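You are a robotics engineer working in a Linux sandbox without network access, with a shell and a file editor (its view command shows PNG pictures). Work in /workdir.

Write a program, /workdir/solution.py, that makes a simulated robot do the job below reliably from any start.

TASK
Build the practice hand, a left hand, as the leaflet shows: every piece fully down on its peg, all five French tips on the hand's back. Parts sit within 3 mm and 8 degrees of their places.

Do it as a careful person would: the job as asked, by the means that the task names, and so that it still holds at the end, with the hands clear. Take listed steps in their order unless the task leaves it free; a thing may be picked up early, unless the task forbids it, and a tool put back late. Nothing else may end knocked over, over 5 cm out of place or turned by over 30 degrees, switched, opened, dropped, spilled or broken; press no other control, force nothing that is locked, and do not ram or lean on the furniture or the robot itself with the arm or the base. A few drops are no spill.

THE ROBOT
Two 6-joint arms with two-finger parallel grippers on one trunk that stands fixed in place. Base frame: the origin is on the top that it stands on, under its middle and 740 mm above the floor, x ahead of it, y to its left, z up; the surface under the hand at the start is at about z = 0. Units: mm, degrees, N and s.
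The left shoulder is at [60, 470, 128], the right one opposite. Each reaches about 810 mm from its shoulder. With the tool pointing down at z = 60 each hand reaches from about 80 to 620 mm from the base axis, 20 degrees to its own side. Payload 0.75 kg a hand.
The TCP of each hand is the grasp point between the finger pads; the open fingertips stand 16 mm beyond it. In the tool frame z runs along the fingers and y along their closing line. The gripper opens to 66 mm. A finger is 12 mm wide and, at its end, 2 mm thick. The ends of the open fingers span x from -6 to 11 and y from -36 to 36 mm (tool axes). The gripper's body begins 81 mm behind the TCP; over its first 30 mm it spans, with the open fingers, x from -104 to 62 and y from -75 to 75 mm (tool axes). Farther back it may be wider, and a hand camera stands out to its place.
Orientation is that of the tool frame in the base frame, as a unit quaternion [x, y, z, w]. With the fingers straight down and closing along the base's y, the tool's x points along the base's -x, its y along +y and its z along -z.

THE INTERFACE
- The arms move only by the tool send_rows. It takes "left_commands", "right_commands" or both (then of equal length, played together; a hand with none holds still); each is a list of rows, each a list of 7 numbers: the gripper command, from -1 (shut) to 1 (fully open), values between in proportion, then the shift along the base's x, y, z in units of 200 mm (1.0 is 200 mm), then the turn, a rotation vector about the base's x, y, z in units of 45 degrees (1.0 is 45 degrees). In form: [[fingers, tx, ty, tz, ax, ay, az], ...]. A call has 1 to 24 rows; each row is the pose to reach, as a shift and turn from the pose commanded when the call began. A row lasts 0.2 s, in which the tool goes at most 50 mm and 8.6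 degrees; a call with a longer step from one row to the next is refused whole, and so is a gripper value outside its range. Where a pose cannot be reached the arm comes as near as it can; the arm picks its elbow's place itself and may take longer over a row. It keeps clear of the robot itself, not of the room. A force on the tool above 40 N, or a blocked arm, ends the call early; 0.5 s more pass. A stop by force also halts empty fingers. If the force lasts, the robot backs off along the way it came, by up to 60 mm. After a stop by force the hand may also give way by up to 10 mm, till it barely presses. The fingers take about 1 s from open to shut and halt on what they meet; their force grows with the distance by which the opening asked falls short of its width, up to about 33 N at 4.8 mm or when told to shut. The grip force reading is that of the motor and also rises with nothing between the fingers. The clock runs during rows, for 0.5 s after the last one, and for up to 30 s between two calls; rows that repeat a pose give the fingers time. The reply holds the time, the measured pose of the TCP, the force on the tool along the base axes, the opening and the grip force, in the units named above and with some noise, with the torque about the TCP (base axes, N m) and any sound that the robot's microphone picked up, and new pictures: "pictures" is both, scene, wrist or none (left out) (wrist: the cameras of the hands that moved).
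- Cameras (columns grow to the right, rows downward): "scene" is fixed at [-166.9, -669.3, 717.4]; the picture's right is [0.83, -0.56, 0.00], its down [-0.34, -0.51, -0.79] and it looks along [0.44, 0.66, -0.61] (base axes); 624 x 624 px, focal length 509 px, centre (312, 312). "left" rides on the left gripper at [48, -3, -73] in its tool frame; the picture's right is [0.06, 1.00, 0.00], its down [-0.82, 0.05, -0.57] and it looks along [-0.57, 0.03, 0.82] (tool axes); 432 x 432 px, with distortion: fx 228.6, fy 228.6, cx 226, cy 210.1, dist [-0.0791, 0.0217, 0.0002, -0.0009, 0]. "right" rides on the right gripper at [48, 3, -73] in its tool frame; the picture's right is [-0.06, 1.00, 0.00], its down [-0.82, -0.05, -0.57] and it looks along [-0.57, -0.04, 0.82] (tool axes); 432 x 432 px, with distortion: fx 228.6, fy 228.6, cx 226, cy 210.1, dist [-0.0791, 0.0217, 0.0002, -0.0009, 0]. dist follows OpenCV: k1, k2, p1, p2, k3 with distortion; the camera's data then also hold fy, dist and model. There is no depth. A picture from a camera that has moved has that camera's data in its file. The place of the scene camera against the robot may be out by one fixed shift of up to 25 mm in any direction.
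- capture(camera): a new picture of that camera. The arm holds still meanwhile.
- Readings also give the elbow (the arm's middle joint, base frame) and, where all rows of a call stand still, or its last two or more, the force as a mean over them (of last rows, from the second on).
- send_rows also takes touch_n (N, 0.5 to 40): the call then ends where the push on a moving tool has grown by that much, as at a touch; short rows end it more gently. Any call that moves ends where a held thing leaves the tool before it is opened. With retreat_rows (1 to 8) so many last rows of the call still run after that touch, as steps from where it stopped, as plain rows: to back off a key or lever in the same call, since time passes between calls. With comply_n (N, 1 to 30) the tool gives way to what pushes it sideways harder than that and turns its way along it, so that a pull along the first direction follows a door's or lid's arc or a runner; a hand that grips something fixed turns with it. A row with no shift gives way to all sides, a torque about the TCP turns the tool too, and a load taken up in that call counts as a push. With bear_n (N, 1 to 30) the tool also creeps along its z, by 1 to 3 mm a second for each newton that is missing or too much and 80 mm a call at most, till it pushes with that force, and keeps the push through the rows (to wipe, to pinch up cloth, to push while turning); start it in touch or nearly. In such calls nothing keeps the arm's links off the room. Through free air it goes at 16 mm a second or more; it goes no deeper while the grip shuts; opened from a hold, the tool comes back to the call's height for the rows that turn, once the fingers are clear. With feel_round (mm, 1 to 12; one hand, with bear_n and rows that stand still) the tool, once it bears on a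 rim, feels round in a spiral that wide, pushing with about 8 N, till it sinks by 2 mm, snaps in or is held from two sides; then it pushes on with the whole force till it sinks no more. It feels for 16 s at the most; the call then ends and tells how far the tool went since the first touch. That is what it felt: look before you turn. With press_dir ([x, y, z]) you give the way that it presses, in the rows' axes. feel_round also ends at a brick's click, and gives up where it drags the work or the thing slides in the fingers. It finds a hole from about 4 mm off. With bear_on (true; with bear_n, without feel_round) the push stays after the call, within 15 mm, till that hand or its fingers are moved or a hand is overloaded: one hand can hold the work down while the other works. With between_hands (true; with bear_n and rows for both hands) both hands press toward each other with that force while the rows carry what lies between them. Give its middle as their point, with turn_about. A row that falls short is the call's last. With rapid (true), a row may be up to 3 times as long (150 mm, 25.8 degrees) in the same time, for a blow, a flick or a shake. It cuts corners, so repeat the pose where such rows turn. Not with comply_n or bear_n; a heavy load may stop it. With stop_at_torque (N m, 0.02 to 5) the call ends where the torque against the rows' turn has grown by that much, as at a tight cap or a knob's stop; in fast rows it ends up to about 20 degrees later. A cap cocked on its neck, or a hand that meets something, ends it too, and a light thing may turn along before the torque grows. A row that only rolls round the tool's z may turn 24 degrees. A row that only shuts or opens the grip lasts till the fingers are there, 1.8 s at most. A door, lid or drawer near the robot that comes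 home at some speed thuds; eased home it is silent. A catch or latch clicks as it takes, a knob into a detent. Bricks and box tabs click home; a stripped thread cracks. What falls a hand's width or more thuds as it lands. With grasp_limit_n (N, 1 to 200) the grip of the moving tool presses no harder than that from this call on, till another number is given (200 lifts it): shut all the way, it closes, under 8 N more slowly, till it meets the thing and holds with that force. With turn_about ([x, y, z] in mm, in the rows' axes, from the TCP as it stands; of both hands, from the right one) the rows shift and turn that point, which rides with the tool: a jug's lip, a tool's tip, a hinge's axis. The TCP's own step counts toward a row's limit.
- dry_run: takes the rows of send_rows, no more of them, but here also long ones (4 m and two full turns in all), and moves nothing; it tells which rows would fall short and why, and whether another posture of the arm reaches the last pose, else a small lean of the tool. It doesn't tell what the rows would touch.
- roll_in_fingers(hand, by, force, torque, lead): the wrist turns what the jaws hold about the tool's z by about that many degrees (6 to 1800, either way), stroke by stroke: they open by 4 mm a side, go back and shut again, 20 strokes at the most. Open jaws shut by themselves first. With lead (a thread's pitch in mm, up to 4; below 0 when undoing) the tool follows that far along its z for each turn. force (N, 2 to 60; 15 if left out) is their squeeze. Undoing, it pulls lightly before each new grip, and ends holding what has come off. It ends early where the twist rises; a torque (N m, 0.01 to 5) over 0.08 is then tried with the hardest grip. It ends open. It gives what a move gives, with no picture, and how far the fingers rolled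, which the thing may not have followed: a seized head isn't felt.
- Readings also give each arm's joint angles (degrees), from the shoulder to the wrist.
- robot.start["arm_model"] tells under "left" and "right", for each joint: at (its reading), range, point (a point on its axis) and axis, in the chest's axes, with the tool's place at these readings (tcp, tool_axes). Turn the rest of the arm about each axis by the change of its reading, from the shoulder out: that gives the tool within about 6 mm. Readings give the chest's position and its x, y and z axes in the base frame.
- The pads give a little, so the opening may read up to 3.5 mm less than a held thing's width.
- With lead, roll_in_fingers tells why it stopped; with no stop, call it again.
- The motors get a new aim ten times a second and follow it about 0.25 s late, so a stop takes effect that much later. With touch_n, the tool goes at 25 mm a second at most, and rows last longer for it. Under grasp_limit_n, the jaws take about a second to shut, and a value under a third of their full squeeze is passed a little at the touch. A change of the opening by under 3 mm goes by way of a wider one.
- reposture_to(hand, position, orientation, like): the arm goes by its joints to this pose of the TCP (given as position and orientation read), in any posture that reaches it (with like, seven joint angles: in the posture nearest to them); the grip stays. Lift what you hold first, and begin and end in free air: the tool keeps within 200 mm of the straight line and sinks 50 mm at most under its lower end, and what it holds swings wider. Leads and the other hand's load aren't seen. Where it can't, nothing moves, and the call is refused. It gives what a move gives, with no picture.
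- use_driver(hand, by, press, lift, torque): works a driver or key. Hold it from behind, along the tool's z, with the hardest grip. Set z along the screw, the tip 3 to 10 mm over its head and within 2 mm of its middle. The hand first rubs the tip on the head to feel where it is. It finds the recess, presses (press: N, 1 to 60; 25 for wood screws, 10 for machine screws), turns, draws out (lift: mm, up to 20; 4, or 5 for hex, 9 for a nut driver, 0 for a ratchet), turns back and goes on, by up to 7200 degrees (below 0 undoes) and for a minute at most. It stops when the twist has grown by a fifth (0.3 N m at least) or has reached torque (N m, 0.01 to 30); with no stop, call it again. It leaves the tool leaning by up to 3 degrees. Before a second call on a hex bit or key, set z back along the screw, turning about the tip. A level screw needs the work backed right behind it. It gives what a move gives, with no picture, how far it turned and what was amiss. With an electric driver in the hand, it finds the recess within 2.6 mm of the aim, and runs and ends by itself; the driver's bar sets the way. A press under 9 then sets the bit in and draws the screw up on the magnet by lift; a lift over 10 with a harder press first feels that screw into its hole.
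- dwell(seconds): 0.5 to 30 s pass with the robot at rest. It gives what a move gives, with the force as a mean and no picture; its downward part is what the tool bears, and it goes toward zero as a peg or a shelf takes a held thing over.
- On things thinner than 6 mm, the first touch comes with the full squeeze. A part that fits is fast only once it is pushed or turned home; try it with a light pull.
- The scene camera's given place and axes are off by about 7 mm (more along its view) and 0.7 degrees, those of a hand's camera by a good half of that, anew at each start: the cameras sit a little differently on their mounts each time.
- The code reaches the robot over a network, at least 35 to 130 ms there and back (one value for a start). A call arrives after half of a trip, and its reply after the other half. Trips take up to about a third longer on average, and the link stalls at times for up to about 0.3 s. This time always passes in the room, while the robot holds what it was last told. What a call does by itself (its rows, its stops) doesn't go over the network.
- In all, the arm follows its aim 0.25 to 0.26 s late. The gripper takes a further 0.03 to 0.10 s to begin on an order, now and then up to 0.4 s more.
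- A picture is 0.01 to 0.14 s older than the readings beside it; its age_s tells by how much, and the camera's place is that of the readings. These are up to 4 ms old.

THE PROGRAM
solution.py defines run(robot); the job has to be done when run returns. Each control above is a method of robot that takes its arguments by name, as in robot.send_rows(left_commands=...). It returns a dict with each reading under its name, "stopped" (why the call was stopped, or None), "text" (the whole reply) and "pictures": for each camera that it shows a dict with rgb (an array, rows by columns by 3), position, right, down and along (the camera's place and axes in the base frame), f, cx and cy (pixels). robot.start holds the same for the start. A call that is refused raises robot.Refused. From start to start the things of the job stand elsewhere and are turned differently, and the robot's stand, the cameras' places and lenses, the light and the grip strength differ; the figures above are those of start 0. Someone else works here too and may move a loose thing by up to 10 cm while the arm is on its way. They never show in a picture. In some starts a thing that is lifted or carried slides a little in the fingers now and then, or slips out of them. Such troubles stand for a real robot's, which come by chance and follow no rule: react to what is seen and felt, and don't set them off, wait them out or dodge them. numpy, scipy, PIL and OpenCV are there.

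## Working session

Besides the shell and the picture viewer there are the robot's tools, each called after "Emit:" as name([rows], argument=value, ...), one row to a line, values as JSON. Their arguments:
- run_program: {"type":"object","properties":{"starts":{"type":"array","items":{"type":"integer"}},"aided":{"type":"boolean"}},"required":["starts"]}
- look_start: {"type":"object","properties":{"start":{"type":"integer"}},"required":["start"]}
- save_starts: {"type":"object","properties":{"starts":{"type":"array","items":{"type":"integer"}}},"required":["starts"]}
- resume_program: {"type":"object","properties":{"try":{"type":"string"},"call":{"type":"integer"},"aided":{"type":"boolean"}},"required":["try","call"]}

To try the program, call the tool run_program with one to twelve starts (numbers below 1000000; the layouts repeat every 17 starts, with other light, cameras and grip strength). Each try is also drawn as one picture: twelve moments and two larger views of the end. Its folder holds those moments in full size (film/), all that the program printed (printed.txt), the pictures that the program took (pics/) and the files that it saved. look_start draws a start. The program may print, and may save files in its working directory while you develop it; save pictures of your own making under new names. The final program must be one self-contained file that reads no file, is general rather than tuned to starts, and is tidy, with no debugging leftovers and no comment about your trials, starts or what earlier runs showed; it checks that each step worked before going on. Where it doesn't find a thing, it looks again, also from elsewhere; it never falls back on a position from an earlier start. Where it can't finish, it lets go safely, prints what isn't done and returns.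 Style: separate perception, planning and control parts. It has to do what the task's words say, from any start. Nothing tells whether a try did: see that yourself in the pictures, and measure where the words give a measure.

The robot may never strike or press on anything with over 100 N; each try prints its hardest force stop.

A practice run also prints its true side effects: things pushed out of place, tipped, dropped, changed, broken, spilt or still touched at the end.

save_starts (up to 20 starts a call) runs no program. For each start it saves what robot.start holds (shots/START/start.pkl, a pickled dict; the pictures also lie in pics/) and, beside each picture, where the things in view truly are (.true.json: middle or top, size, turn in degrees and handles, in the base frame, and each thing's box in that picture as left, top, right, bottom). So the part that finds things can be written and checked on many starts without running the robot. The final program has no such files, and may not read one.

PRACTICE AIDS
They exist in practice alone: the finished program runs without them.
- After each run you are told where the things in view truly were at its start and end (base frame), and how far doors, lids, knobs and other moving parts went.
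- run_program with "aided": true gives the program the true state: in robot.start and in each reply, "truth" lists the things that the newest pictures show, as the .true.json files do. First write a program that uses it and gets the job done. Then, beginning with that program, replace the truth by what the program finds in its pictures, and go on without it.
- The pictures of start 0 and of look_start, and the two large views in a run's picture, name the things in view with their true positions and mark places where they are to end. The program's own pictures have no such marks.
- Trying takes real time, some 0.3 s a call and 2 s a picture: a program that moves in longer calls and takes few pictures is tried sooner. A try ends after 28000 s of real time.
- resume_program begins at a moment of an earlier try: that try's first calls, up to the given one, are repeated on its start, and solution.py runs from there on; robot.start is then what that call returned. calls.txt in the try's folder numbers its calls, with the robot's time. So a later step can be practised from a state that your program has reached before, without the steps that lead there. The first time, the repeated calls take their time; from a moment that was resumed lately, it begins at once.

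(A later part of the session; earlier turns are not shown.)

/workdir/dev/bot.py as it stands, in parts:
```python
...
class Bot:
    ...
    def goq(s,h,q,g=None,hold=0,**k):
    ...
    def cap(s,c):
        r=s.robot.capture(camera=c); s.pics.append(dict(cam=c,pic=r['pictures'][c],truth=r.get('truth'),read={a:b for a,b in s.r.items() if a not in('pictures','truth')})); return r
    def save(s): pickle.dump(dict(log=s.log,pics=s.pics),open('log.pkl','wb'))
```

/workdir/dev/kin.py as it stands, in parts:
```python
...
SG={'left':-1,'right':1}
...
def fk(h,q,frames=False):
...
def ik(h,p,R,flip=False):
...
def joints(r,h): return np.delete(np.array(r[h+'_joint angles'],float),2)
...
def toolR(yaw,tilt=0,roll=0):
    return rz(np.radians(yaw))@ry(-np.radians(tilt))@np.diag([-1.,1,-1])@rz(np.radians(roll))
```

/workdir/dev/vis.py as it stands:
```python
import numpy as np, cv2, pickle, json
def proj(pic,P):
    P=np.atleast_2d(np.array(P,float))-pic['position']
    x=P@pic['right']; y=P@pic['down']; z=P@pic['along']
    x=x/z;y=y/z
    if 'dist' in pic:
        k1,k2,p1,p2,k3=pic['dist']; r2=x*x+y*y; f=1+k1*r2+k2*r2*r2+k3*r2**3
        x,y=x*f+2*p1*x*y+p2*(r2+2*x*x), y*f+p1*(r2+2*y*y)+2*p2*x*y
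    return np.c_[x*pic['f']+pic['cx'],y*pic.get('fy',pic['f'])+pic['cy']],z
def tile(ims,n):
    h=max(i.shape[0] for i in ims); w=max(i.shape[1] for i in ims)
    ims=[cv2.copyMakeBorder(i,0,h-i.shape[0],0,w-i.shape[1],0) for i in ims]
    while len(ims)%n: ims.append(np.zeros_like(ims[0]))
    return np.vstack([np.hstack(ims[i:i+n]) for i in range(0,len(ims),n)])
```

```bash
cd /workdir/dev; cat >> vis.py <<'EOF'
def ray(pic,uv):
    uv=np.atleast_2d(np.array(uv,float))
    K=np.array([[pic['f'],0,pic['cx']],[0,pic.get('fy',pic['f']),pic['cy']],[0,0,1]])
    xy=cv2.undistortPoints(uv[:,None],K,np.array(pic.get('dist',np.zeros(5)),float))[:,0]
    return xy[:,:1]*pic['right']+xy[:,1:]*pic['down']+pic['along']
def onz(pic,uv,z):
    d=ray(pic,uv); return pic['position']+d*((z-pic['position'][2])/d[:,2:])
EOF
python3 -c "
from vis import *
from scipy.optimize import least_squares
def S(s): return pickle.load(open(f'../shots/{s}/start.pkl','rb'))['pictures']['scene']
D={13:dict(leaf=[(719,84),(984,-3),(1019,171),(799,274)],mat=[(738,325),(1103,146),(1212,272),(837,493)],base=(958,266),pole=(1112,463),off=(624,0)),
12:dict(leaf=[(273,22),(545,91),(488,249),(256,186)],mat=[(189,183),(555,270),(514,462),(126,344)],base=(351,280),pole=(294,433),off=(0,0)),
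6:dict(leaf=[(372,66),(600,188),(517,324),(320,208)],mat=[(266,196),(569,379),(480,529),(163,313)],base=(381,318),pole=(269,462),off=(0,0)),
2:dict(leaf=[(1634,153),(1791,251),(1714,388),(1570,281)],mat=[(1526,254),(1738,449),(1598,545),(1399,301)],base=(1579,351),pole=(1403,458),off=(1248,0)),
15:dict(leaf=[(387,751),(524,858),(448,981),(329,869)],mat=[(296,844),(468,1010),(338,1116),(181,892)],base=(338,941),pole=(228,1016),off=(0,624))}
for s,d in D.items():
    p=S(s); o=np.array(d['off']); L=np.array(d['leaf'])-o
    B=onz(p,L[2:],0); w=B[1]-B[0]; n=np.cross(w,[0,0,1]); n/=np.linalg.norm(n)
    r=least_squares(lambda x:(proj(p,B[::-1]+n*x[0]+[0,0,x[1]])[0]-L[:2]).ravel(),[100,200])
    print(s,'leaf',B[:,:2].round(),np.linalg.norm(w).round(),r.x.round(),'mat',onz(p,np.array(d['mat'])-o,6)[:,:2].round().tolist(),'base',onz(p,np.array(d['base'])-o,18).round(),'pole',onz(p,np.array(d['pole'])-o,20).round())
for s in range(17):
    p=S(s); print(s,p['f'],end='; ')
"
```

```text
13 leaf [[ 502. -243.]
 [ 508.  179.]] 422.0 [143. 261.] mat [[468.0, 299.0], [466.0, -400.0], [160.0, -364.0], [162.0, 298.0]] base [[376. -32.  18.]] pole [[ -1. -22.  20.]]
12 leaf [[ 422. -223.]
 [ 412.  205.]] 429.0 [152. 266.] mat [[378.0, 320.0], [417.0, -343.0], [73.0, -353.0], [65.0, 316.0]] base [[286. -12.  18.]] pole [[ 7. -1. 20.]]
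6 leaf [[ 467. -224.]
 [ 461.  215.]] 440.0 [156. 256.] mat [[419.0, 316.0], [424.0, -352.0], [108.0, -352.0], [107.0, 323.0]] base [[326. -15.  18.]] pole [[-5. -4. 20.]]
2 leaf [[ 535. -148.]
 [ 498.  263.]] 413.0 [158. 241.] mat [[468.0, 392.0], [466.0, -282.0], [163.0, -304.0], [164.0, 395.0]] base [[376.  54.  18.]] pole [[-11.  -2.  20.]]
15 leaf [[ 460. -133.]
 [ 437.  295.]] 429.0 [148. 272.] mat [[413.0, 413.0], [443.0, -216.0], [90.0, -276.0], [94.0, 405.0]] base [[316.  71.  18.]] pole [[20. 16. 20.]]
0 508.6; 1 824.0; 2 799.5; 3 699.8; 4 857.2; 5 669.0; 6 750.7; 7 756.6; 8 834.1; 9 837.9; 10 689.7; 11 559.9; 12 796.1; 13 733.3; 14 857.2; 15 709.3; 16 857.2; 
```

```bash
cd /workdir/dev; cat > clear.py <<'EOF'
from kin import *
def grid(xs,ys,zs): return np.stack(np.meshgrid(xs,ys,zs),-1).reshape(-1,3)
def tool_points(w=66):
    P=[]
    for z in np.linspace(16,-81,11):
        t=(16-z)/97
        P.append(grid([-6-12*t,2,11+12*t],[-w/2-3-38*t,-w/2-2-19*t,-w/2,w/2,w/2+2+19*t,w/2+3+38*t],[z]))
    P.append(grid(np.linspace(-104,62,10),np.linspace(-75,75,9),[-81,-111]))
    P.append(grid(np.linspace(-104,50,6),[-40,0,40],[-140,-170]))
    P.append(grid([-40,0,40],[-40,0,40],[-200,-230]))
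    return np.vstack(P)
TP=tool_points()
def clearance(h,q,things,base):
    p,R,ax,pt=fk(h,q,True); P=TP@R.T+p
    r=np.zeros(len(P))
    F=np.linspace(pt[2],pt[3],8); P=np.vstack([P,F]); r=np.r_[r,np.full(8,40)]
    d=[P[:,2]-6-r]
    for t in things:
        c=t['centre']; rad=max(t['size'])/2 if t['tilt']>30 else t['size'][0]/2
        d.append(np.maximum(np.hypot(P[:,0]-c[0],P[:,1]-c[1])-rad,P[:,2]-t['foot_top_z'][1])-r)
    d.append(np.maximum(np.hypot(P[:,0]-base[0],P[:,1]-base[1])-60,P[:,2]-40)-r)
    d.append(np.maximum.reduce([(base[0]+125-P[:,0])*.866+P[:,2]*.5,abs(P[:,1]-base[1])-225,P[:,2]-275])-r)
    d.append(np.hypot(P[:,0],P[:,1])-50-r)
    d.append(np.maximum(np.hypot(P[:,0]-60,abs(P[:,1])-470)-110,P[:,2]-200)-r)
    d.append(650-P[:,0]-r); d.append(600-P[:,1]-r)
    return min(x.min() for x in d)
LIM=np.array([[-170,170],[-100,67],[6,174],[-170,170],[12,122],[-170,170]])
def ok(q): return q is not None and (q>LIM[:,0]).all() and (q<LIM[:,1]).all()
EOF
cat > ../solution.py <<'EOF'
import sys; sys.path.insert(0,'/workdir/dev')
from bot import *
from clear import *
from vis import *
def find_base(pic):
    rgb=pic['rgb'].astype(float); 
    best=None
    a=np.linspace(0,2*np.pi,24,endpoint=False); ring=np.c_[np.cos(a),np.sin(a),0*a]
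    teal=(rgb[...,1]-rgb[...,0])/(rgb.sum(2)+20); lum=rgb.mean(2)
    def s(im,P):
        uv=np.clip(proj(pic,P)[0].round().astype(int),0,623); return im[uv[:,1],uv[:,0]]
    for x in range(250,420,4):
        for y in range(-70,110,4):
            c=np.array([x,y,16.]); v=(s(teal,c+ring*72)>.08).mean()+(s(teal,c+ring*48)<.04).mean()+(s(lum,c+ring*48)<70).mean()+.5*(s(lum,[c+[0,0,14]])>100).mean()
            if best is None or v>best[0]: best=(v,c)
    return best[1]
def run(robot):
    b=Bot(robot); rng=np.random.default_rng(int(robot.start['left_position'][0]*10))
    home={'left':ik('left',[300,400,260],toolR(0)),'right':ik('right',[300,-400,260],toolR(0))}
    for h in home: b.goq(h,home[h])
    r=b.cap('scene'); base=find_base(r['pictures']['scene']); print('base',base)
    T=robot.start['truth']+[dict(name='x',centre=[base[0]-150,base[1]-220,20],size=[230,230,40],tilt=0,foot_top_z=[0,42])]*0
    for h in ('right','left'):
        cand=[t for t in T if (t['centre'][1]<base[1]+30)==(h=='right')]+[dict(name='base',centre=[base[0],base[1],25])]
        cand+= [t for t in cand if t['name']=='palm piece']*5+[t for t in cand if t['name']=='wrist piece']*2+[t for t in cand if t['name'] in('base','thumb joint','fingertip')]
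        q0=home[h]; n=0
        while n<(50 if h=='right' else 36):
            t=cand[rng.integers(len(cand))]; c=np.array(t['centre'])
            az=np.degrees(np.arctan2(c[1]+470*SG[h],c[0]-60))
            for k in range(200):
                R=toolR(az+rng.uniform(-100,100),rng.choice([0,15,30,40,50]),rng.choice([0,0,0,0,0,rng.uniform(-150,150)]))
                D=rng.uniform(15,70)+(40 if 'palm' in t['name'] else 0)+(rng.uniform(60,150) if rng.random()<.2 else 0)
                p=c-R@(np.array([-.45,0,.89])*D)
                q=ik(h,p,R)
                if not ok(q) or abs(q[3])>80 or p[2]<62 or clearance(h,q,T,base)<24: continue
                p0,R0=fk(h,q0); qa=ik(h,[p0[0],p0[1],max(p0[2],170)],R0); qb=ik(h,[p[0],p[1],max(p[2],170)],R)
                if not(ok(qa) and ok(qb)): continue
                W=[q0,qa,qb,q]
                if min(clearance(h,x,T,base) for u,v in zip(W,W[1:]) for x in np.linspace(u,v,8))<22: continue
                if min(clearance(h,x,T,base) for x in np.linspace(q0,q,12))>=24: W=[q0,q]
                for w in W[1:]: b.goq(h,w,hold=2 if w is q else 0)
                b.cap(h); q0=q; n+=1; break
        p0,R0=fk(h,q0); b.goq(h,ik(h,[p0[0],p0[1],max(p0[2],170)],R0)); b.goq(h,home[h])
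        for g in np.linspace(1,-1,9):
            b.goq(h,home[h],g=g,hold=3); b.cap(h)
        b.goq(h,home[h],g=1,hold=3)
    b.save()
EOF
```

```text
(no output)
```

Emit:
run_program(starts=[6,2,15], aided=true)

```text
start 6: the program ran to its end; ended at 389 s after 281 calls; force stops 0; side effects: none; picture: runs/005_start6/film.png
truly, at the start (base frame, mm): wrist piece middle [285.0, -145.0, 37.0], turned -90.0 degrees; gold cuff middle [236.0, -240.0, 12.0], turned 89.0 degrees; palm piece middle [366.0, -270.0, 56.0], turned -66.0 degrees; long finger joint middle [243.0, 154.0, 30.0], turned -71.0 degrees; short finger joint middle [208.0, 57.0, 22.0], turned 110.0 degrees; fingertip middle [317.0, 214.0, 22.0], turned 162.0 degrees; long finger joint middle [410.0, 299.0, 30.0], turned -154.0 degrees; short finger joint middle [410.0, 121.0, 22.0], turned -159.0 degrees; fingertip middle [323.0, 352.0, 16.0], turned -59.0 degrees; long finger joint middle [416.0, 50.0, 30.0], turned -96.0 degrees; short finger joint middle [221.0, -88.0, 22.0], turned 124.0 degrees; fingertip middle [377.0, 171.0, 22.0], turned -4.0 degrees; long finger joint middle [218.0, 356.0, 24.0], turned 94.0 degrees; short finger joint middle [201.0, -4.0, 22.0], turned 12.0 degrees; fingertip middle [136.0, -35.0, 22.0], turned 103.0 degrees; thumb joint middle [402.0, -150.0, 26.0], turned -30.0 degrees
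truly, at the end (base frame, mm): wrist piece middle [285.0, -145.0, 37.0], turned -90.0 degrees; gold cuff middle [236.0, -240.0, 12.0], turned 89.0 degrees; palm piece middle [366.0, -270.0, 56.0], turned -66.0 degrees; long finger joint middle [243.0, 154.0, 30.0], turned -71.0 degrees; short finger joint middle [208.0, 57.0, 22.0], turned 110.0 degrees; fingertip middle [317.0, 214.0, 22.0], turned 162.0 degrees; long finger joint middle [410.0, 299.0, 30.0], turned -154.0 degrees; short finger joint middle [410.0, 121.0, 22.0], turned -159.0 degrees; fingertip middle [323.0, 352.0, 16.0], turned -59.0 degrees; long finger joint middle [416.0, 50.0, 30.0], turned -96.0 degrees; short finger joint middle [221.0, -88.0, 22.0], turned 124.0 degrees; fingertip middle [377.0, 171.0, 22.0], turned -4.0 degrees; long finger joint middle [218.0, 356.0, 24.0], turned 94.0 degrees; short finger joint middle [201.0, -4.0, 22.0], turned 12.0 degrees; fingertip middle [136.0, -35.0, 22.0], turned 103.0 degrees; thumb joint middle [402.0, -150.0, 26.0], turned -30.0 degrees
base [330. -18.  16.]

start 2: the program ran to its end; ended at 439 s after 302 calls; force stops 0; side effects: none; picture: runs/005_start2/film.png
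truly, at the start (base frame, mm): wrist piece middle [335.0, -95.0, 37.0], turned -90.0 degrees; palm piece middle [408.0, -188.0, 56.0], turned -38.0 degrees; long finger joint middle [270.0, 407.0, 24.0], turned 43.0 degrees; short finger joint middle [251.0, 43.0, 22.0], turned -63.0 degrees; fingertip middle [463.0, 235.0, 22.0], turned 82.0 degrees; long finger joint middle [444.0, 182.0, 30.0], turned -159.0 degrees; short finger joint middle [406.0, 352.0, 22.0], turned 158.0 degrees; fingertip middle [177.0, 358.0, 22.0], turned -83.0 degrees; long finger joint middle [199.0, 166.0, 30.0], turned 163.0 degrees; short finger joint middle [454.0, 397.0, 16.0], turned 83.0 degrees; fingertip middle [422.0, 139.0, 22.0], turned -166.0 degrees; long finger joint middle [367.0, 305.0, 30.0], turned 161.0 degrees; short finger joint middle [170.0, 229.0, 22.0], turned 64.0 degrees; fingertip middle [405.0, -73.0, 22.0], turned -180.0 degrees; thumb joint middle [174.0, -111.0, 26.0], turned -175.0 degrees; thumb tip middle [200.0, -169.0, 24.0], turned 111.0 degrees
truly, at the end (base frame, mm): wrist piece middle [335.0, -95.0, 37.0], turned -90.0 degrees; gold cuff middle [283.0, -229.0, 12.0], turned -112.0 degrees; palm piece middle [408.0, -188.0, 56.0], turned -38.0 degrees; long finger joint middle [270.0, 407.0, 24.0], turned 43.0 degrees; short finger joint middle [251.0, 43.0, 22.0], turned -63.0 degrees; fingertip middle [463.0, 235.0, 22.0], turned 82.0 degrees; long finger joint middle [444.0, 182.0, 30.0], turned -159.0 degrees; short finger joint middle [406.0, 352.0, 22.0], turned 158.0 degrees; fingertip middle [177.0, 358.0, 22.0], turned -83.0 degrees; long finger joint middle [199.0, 166.0, 30.0], turned 163.0 degrees; short finger joint middle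 [454.0, 397.0, 16.0], turned 83.0 degrees; fingertip middle [422.0, 139.0, 22.0], turned -166.0 degrees; long finger joint middle [367.0, 305.0, 30.0], turned 161.0 degrees; short finger joint middle [170.0, 229.0, 22.0], turned 64.0 degrees; fingertip middle [405.0, -73.0, 22.0], turned -180.0 degrees; thumb joint middle [247.0, -128.0, 26.0], turned -137.0 degrees
base [370.  58.  16.]

start 15: the program ran to its end; ended at 437 s after 309 calls; force stops 0; side effects: none; picture: runs/005_start15/film.png
truly, at the start (base frame, mm): wrist piece middle [158.0, -7.0, 37.0], turned 176.0 degrees; gold cuff middle [208.0, -130.0, 12.0], turned -100.0 degrees; palm piece middle [320.0, -165.0, 56.0], turned -90.0 degrees; long finger joint middle [313.0, 180.0, 30.0], turned -89.0 degrees; short finger joint middle [350.0, 337.0, 22.0], turned -45.0 degrees; fingertip middle [334.0, 454.0, 16.0], turned 82.0 degrees; long finger joint middle [354.0, 281.0, 30.0], turned -117.0 degrees; short finger joint middle [138.0, 111.0, 22.0], turned 56.0 degrees; fingertip middle [110.0, 227.0, 22.0], turned -80.0 degrees; long finger joint middle [91.0, 343.0, 30.0], turned 83.0 degrees; short finger joint middle [288.0, 422.0, 16.0], turned -156.0 degrees; fingertip middle [98.0, -122.0, 22.0], turned -119.0 degrees; long finger joint middle [189.0, 250.0, 30.0], turned 63.0 degrees; short finger joint middle [212.0, -60.0, 22.0], turned 142.0 degrees; fingertip middle [387.0, 416.0, 16.0], turned 15.0 degrees; thumb joint middle [85.0, -264.0, 26.0], turned 84.0 degrees
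truly, at the end (base frame, mm): wrist piece middle [158.0, -7.0, 37.0], turned 176.0 degrees; gold cuff middle [208.0, -130.0, 12.0], turned -100.0 degrees; palm piece middle [320.0, -165.0, 56.0], turned -90.0 degrees; long finger joint middle [313.0, 180.0, 30.0], turned -89.0 degrees; short finger joint middle [350.0, 337.0, 22.0], turned -45.0 degrees; fingertip middle [334.0, 454.0, 16.0], turned 82.0 degrees; long finger joint middle [354.0, 281.0, 30.0], turned -117.0 degrees; short finger joint middle [138.0, 111.0, 22.0], turned 56.0 degrees; fingertip middle [110.0, 227.0, 22.0], turned -80.0 degrees; long finger joint middle [91.0, 343.0, 30.0], turned 83.0 degrees; short finger joint middle [288.0, 422.0, 16.0], turned -156.0 degrees; fingertip middle [98.0, -122.0, 22.0], turned -119.0 degrees; long finger joint middle [189.0, 250.0, 30.0], turned 63.0 degrees; short finger joint middle [212.0, -60.0, 22.0], turned 142.0 degrees; fingertip middle [387.0, 416.0, 16.0], turned 15.0 degrees; thumb joint middle [85.0, -264.0, 26.0], turned 84.0 degrees
base [314.  74.  16.]
```

```bash
ls /workdir/runs
```

```text
002_start1
003_start6
004_start6
005_start15
005_start2
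005_start6
```

```bash
cd /workdir; for s in 6 2 15; do ls -l --time-style=full-iso runs/005_start$s/solution.py runs/005_start$s/log.pkl | awk '{print $7,$9}'; done
cd dev; python3 -c "
from vis import *
for s in (6,2,15):
    D=pickle.load(open(f'../runs/005_start{s}/log.pkl','rb'))['pics']
    for h in('right','left'):
        g=[cv2.cvtColor(d['pic']['rgb'],cv2.COLOR_RGB2GRAY).astype(float) for d in D if d['cam']==h][:30]
        print(s,h,np.mean([np.percentile(abs(cv2.Laplacian(x,cv2.CV_64F)),99.5) for x in g]).round(),np.mean([np.median(abs(cv2.Laplacian(x,cv2.CV_64F))) for x in g]).round(1))
D=pickle.load(open(f'../runs/005_start6/log.pkl','rb'))['pics']
ims=[]
for i,d in enumerate(D):
    if d['cam']=='right' and i<51:
        im=cv2.resize(d['pic']['rgb'][:300,40:400,::-1],None,fx=.6,fy=.6,interpolation=cv2.INTER_AREA); cv2.putText(im,str(i),(2,14),0,.5,(0,255,255)); ims.append(im)
cv2.imwrite('../pics/a.png',tile(ims,8))
"
```

```text
23:37:07.695563300 runs/005_start6/log.pkl
23:28:06.482925371 runs/005_start6/solution.py
23:38:12.827566414 runs/005_start2/log.pkl
23:28:04.943235427 runs/005_start2/solution.py
23:38:09.259566243 runs/005_start15/log.pkl
23:28:04.841915606 runs/005_start15/solution.py
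6 right 173.0 3.8
6 left 37.0 2.0
2 right 117.0 2.5
2 left 80.0 4.0
15 right 62.0 2.5
15 left 70.0 3.0
```

View /workdir/pics/a.png

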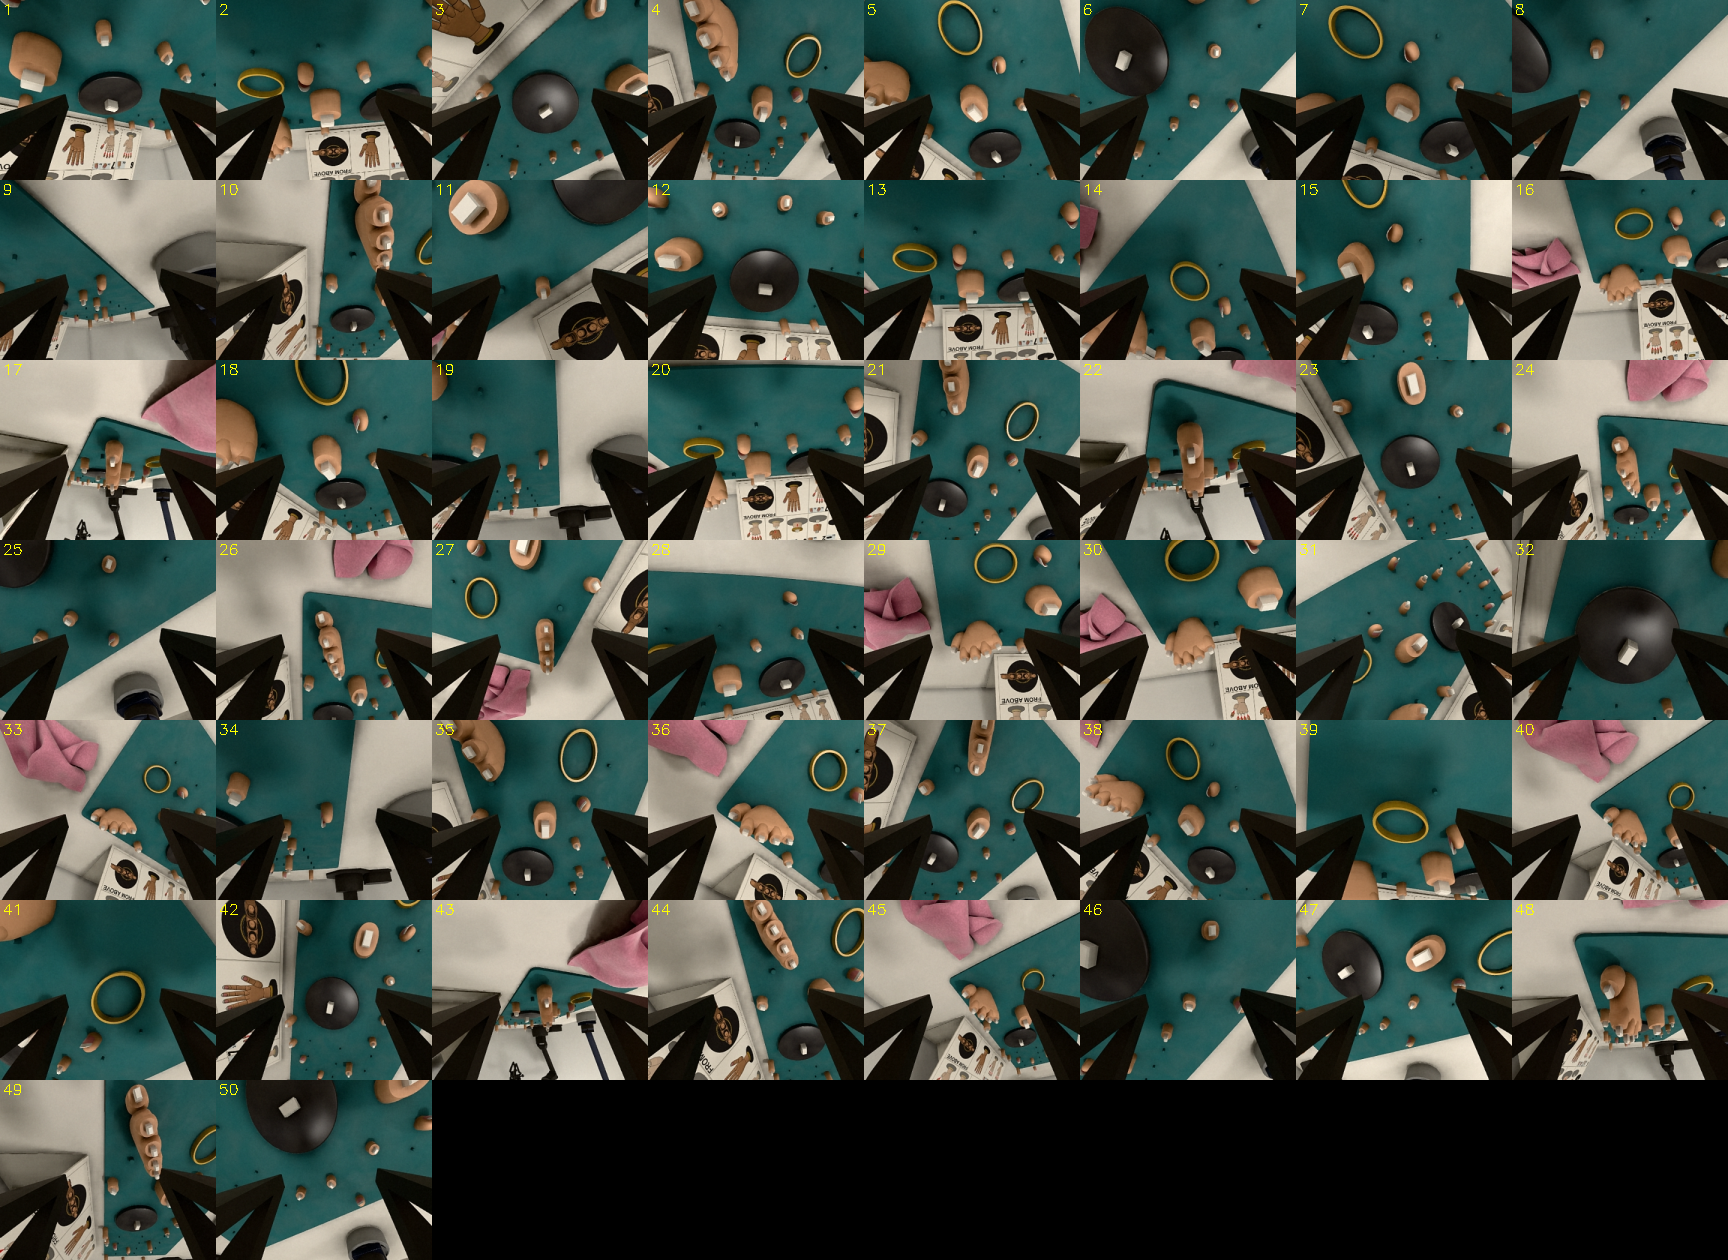

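```bash
cd /workdir/dev; python3 -c "
from vis import *
D=pickle.load(open(f'../runs/005_start6/log.pkl','rb'))['pics']
def crop(i,x,y,r):
    im=D[i]['pic']['rgb'][...,::-1]; x=int(x/.6+40); y=int(y/.6)
    c=cv2.getRectSubPix(np.ascontiguousarray(im),(2*r,2*r),(x,y))
    return cv2.resize(c,(400,400),interpolation=cv2.INTER_CUBIC)[::-1,::-1]
ims=[crop(1,36,62,60),crop(1,110,95,60),crop(30,110,100,56),crop(29,112,100,56),crop(48,105,100,70),crop(22,110,100,70),crop(13,95,78,24),crop(34,22,68,36),crop(39,105,100,56),crop(32,115,110,30),crop(11,48,30,55),crop(49,148,50,85)]
cv2.imwrite('../pics/a.png',tile(ims,4))
"
```

```text
(no output)
```

View /workdir/pics/a.png

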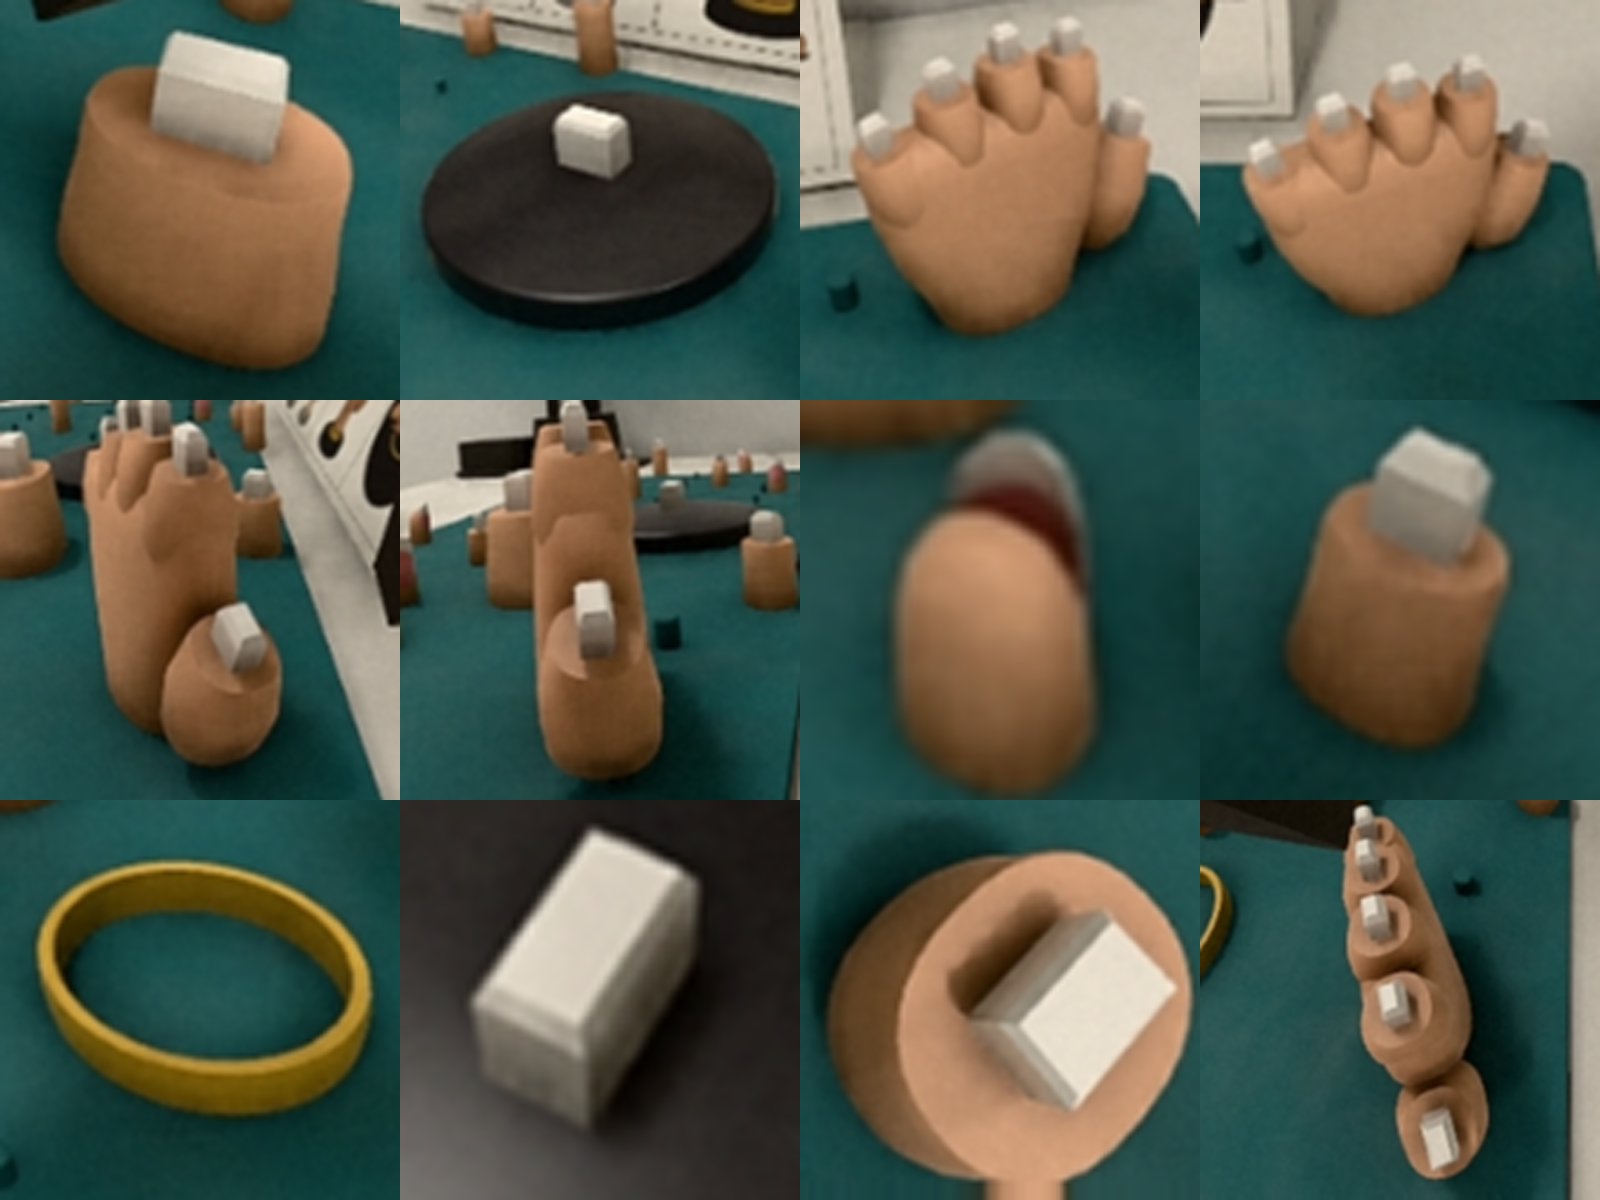

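```bash
cd /workdir/dev; cat > coarse.py <<'EOF'
from vis import *
from kin import *
from scipy.optimize import least_squares
def white_balance(ims):
    P=np.vstack([im[::3,::3].reshape(-1,3) for im in ims]).astype(float)
    P=P[(P.min(1)>95)&(P.max(1)<245)]
    c=np.log(P[:,[0,2]]/P[:,1:2]); m=np.array([0.02,-0.05])
    for r in (.3,.15,.06,.04): m=np.median(c[np.linalg.norm(c-m,axis=1)<r],0)
    return np.exp(-np.array([m[0],0,m[1]]))
def blobs(rgb,wb):
    im=cv2.GaussianBlur(rgb.astype(np.float32)*wb.astype(np.float32),(0,0),.7)
    R,G,B=im[...,0],im[...,1],im[...,2]
    m=((R-B>0.22*R+4)&(R-G>.10*R)&(G-B<1.9*(R-G))&(G>B+2)).astype(np.uint8)
    n,l,st,c=cv2.connectedComponentsWithStats(m)
    k=[i for i in range(1,n) if st[i,4]>30]
    return c[k],st[k,4]
def campose(pic): return pic['position'],np.c_[pic['right'],pic['down'],pic['along']]
def withpose(pic,p,R): return dict(pic,position=p,right=R[:,0],down=R[:,1],along=R[:,2])
def corrected(h,d,x):
    q=joints(d['read'],h); p,R=fk(h,q); p2,R2=fk(h,q+x[:6]); cp,cR=campose(d['pic'])
    return withpose(d['pic'],p2+R2@(R.T@(cp-p)+x[6:9]),R2@Ro.from_rotvec(x[9:12],degrees=True).as_matrix()@R.T@cR)
ZC={'long finger joint':-4,'short finger joint':-4,'fingertip':-3,'thumb joint':-5,'thumb tip':-4}
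def calib(D,h):
    D=[d for d in D if d['cam']==h and d['read'][h+'_gripper_width']>60]
    wb=white_balance([d['pic']['rgb'] for d in D]); B=[blobs(d['pic']['rgb'],wb) for d in D]
    P=[np.array([np.array(t['centre'])+[0,0,ZC[t['name']]] for t in d['truth'] if t['name'] in ZC]) for d in D]
    x=np.zeros(12); sg=np.r_[[3]*6,[4]*3,[.5]*3]
    for gate in (40,30,20,12,8,6):
        M=[]
        for d,(c,a),p in zip(D,B,P):
            uv,z=proj(corrected(h,d,x),p); m=[]
            for i in range(len(p)):
                if z[i]<50 or uv[i].min()<20 or uv[i].max()>412 or not len(c) or uv[i,1]>160 and abs(uv[i,0]-226)>70: continue
                e=np.linalg.norm(c-uv[i],axis=1)+999*(abs(np.log(a*(z[i]/228)**2/400))>1.1); j=e.argmin()
                if e[j]<gate: m.append(np.r_[p[i],c[j]])
            M.append(np.array(m).reshape(-1,5))
        f=lambda x: np.r_[np.concatenate([(proj(corrected(h,d,x),m[:,:3])[0]-m[:,3:]).ravel() for d,m in zip(D,M) if len(m)])/2,x/sg]
        r=least_squares(f,x,loss='cauchy',f_scale=gate/8); x=r.x
    return x,wb,sum(map(len,M)),np.std(r.fun[:-12]*2)
if __name__=='__main__':
    out={}
    for s in (6,2,15):
        D=pickle.load(open(f'../runs/005_start{s}/log.pkl','rb'))['pics']
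        for h in('left','right'):
            x,wb,n,e=calib(D,h); print(s,h,x.round(1),wb.round(2),n,e.round(2)); out[s,h]=(x,wb)
    pickle.dump(out,open('coarse.pkl','wb'))
EOF
time python3 coarse.py
python3 -c "
from coarse import *
ims=[]
for s in range(17):
    P=pickle.load(open(f'../shots/{s}/start.pkl','rb'))['pictures']
    print(s,[white_balance([P[c]['rgb']]).round(2)[[0,2]].tolist() for c in P])
D=pickle.load(open(f'../runs/005_start6/log.pkl','rb'))['pics']
print([white_balance([d['pic']['rgb']]).round(2)[[0,2]].tolist() for d in D[1:16]])
ims=[d['pic']['rgb'][...,::-1] for d in D[51:60]]
print([d['read']['right_gripper_width'] for d in D[51:60]])
cv2.imwrite('../pics/a.png',tile([(255*(i/255.)**.6).astype(np.uint8) for i in ims[::2]+ims[5:6]],3))
"
```

```text
6 left [-0.3 -0.9  0.7  2.3 -1.6 -1.7 -4.9 -1.3 -5.   0.1 -0.1  0.1] [0.97 1.   1.08] 154 1.53
6 right [ 1.2 -0.8  0.5 -0.5 -2.3  2.7 -7.1 -0.7 -2.3 -0.3  0.1  0. ] [0.96 1.   1.09] 229 1.36
2 left [ 0.6 -0.6  0.9 -0.1 -1.9  4.7  1.7  1.4 -9.3 -0.4  0.4 -0.1] [1.  1.  1.1] 114 1.72
2 right [ 0.7 -0.2 -0.3 -0.4 -1.6 -0.3  6.9  2.1 -2.7 -0.2 -0.1 -0. ] [0.96 1.   1.12] 133 1.66
15 left [-1.7  0.8 -0.6  3.3  0.9 -0.3  3.   0.8 -6.7  0.5  0.5 -0. ] [0.96 1.   1.1 ] 122 1.85
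15 right [ 0.1  0.2  0.3 -0.8 -0.2 -0.6  2.7 -2.6 -4.  -0.2  0.1  0. ] [0.96 1.   1.13] 119 1.19
0 [[0.97, 1.05], [1.0, 1.05], [1.0, 1.04]]
1 [[0.92, 1.13], [0.96, 1.11], [0.97, 1.1]]
2 [[1.02, 1.07], [0.96, 1.12], [1.01, 1.1]]
3 [[1.02, 1.06], [0.99, 1.08], [1.06, 1.04]]
4 [[0.96, 1.15], [0.96, 1.13], [0.88, 1.2]]
5 [[0.93, 1.08], [0.94, 1.1], [0.97, 1.06]]
6 [[0.96, 1.07], [0.95, 1.1], [0.97, 1.07]]
7 [[0.98, 1.08], [0.97, 1.1], [0.94, 1.09]]
8 [[0.98, 1.09], [0.96, 1.09], [1.0, 1.07]]
9 [[1.04, 1.05], [1.01, 1.04], [1.0, 1.07]]
10 [[0.99, 1.05], [0.97, 1.06], [0.99, 1.07]]
11 [[0.97, 1.1], [0.98, 1.13], [0.94, 1.13]]
12 [[0.91, 1.22], [0.93, 1.2], [0.95, 1.17]]
13 [[0.99, 1.1], [0.99, 1.08], [1.01, 1.07]]
14 [[1.02, 1.04], [0.98, 1.09], [1.03, 1.08]]
15 [[0.97, 1.09], [0.95, 1.13], [0.96, 1.09]]
16 [[0.98, 1.08], [0.99, 1.1], [0.98, 1.11]]
[[0.97, 1.08], [0.96, 1.08], [0.96, 1.1], [0.96, 1.09], [0.95, 1.1], [0.96, 1.09], [0.95, 1.1], [0.96, 1.09], [0.96, 1.09], [0.96, 1.09], [0.95, 1.1], [0.95, 1.1], [0.97, 1.08], [0.95, 1.1], [0.96, 1.09]]
[66.0, 57.9, 50.1, 41.1, 33.0, 24.9, 17.1, 8.1, 0.0]
real	0m15.347s
user	0m14.699s
sys	0m0.375s
```

View /workdir/pics/a.png

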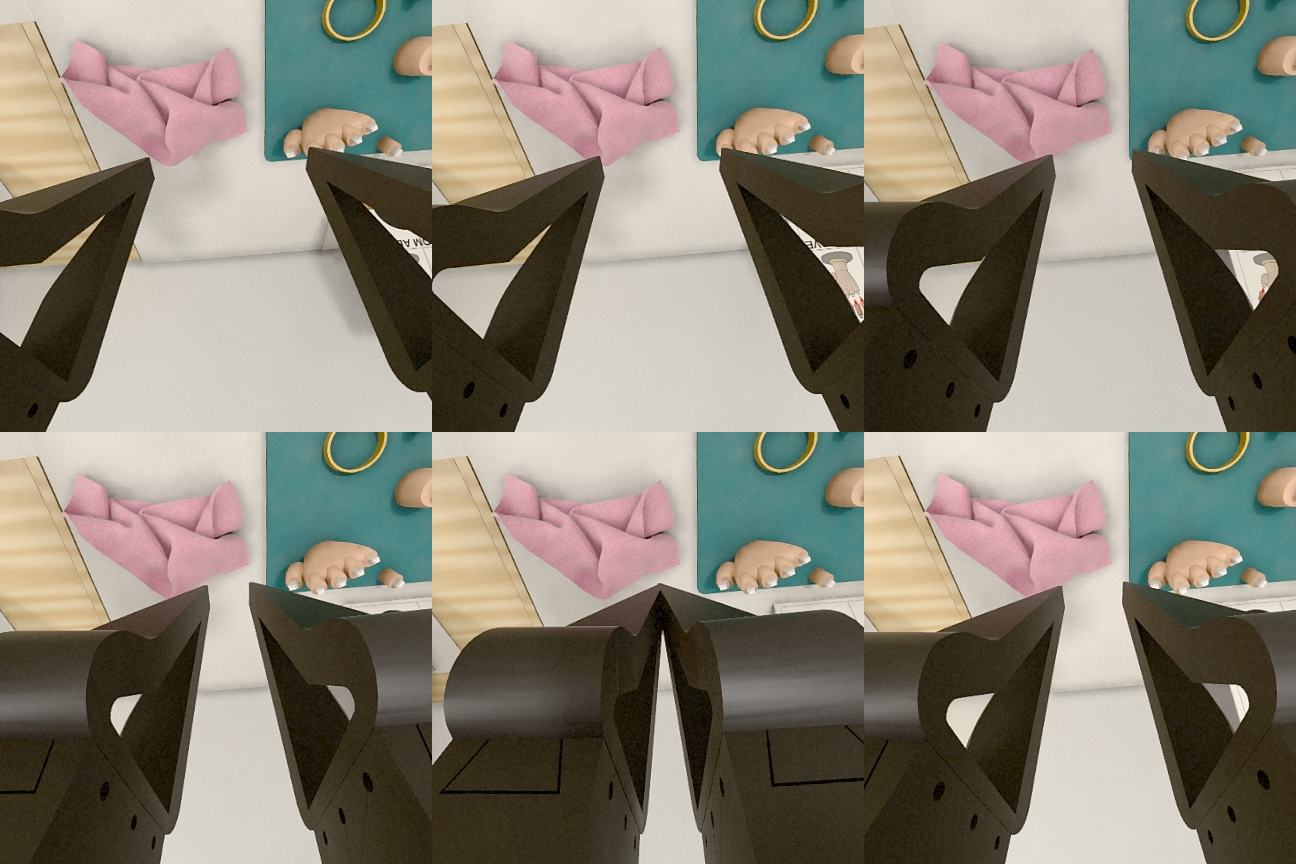

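```bash
cd /workdir/dev; python3 -c "
from coarse import *
C=pickle.load(open('coarse.pkl','rb'))
out={}
for s,h in ((6,'right'),(2,'right'),(2,'left'),(15,'left')):
    D=pickle.load(open(f'../runs/005_start{s}/log.pkl','rb'))['pics']
    for d in D:
        if d['cam']!=h: continue
        p=corrected(h,d,C[s,h][0])
        for t in d['truth']:
            if t['name'] not in ZC: continue
            uv,z=proj(p,t['centre']); u,v=uv[0]
            if z[0]<50 or min(u,v)<35 or u>395 or v>135 and abs(u-226)>50: continue
            dv=np.array(t['centre'])-p['position']; dist=np.linalg.norm(dv)
            r=int(26*228/z[0]); c=cv2.resize(cv2.getRectSubPix(np.ascontiguousarray(p['rgb'][...,::-1]),(2*r,2*r),(u,v)),(230,230),interpolation=cv2.INTER_CUBIC)[::-1,::-1].copy()
            cv2.putText(c,'az%d el%d'%((np.degrees(np.arctan2(-dv[1],-dv[0]))-t['yaw']+180)%360-180,np.degrees(np.arcsin(-dv[2]/dist))),(2,14),0,.5,(0,255,255))
            out.setdefault(t['name'],[]).append((dist*(1 if h=='right' else 1.15),c))
ims=[]
for k,n in (('fingertip',21),('long finger joint',7),('short finger joint',7)):
    ims+=[c for d,c in sorted(out[k],key=lambda x:x[0])[:n]]
cv2.imwrite('../pics/a.png',tile(ims,7))
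"
```

```text
(no output)
```

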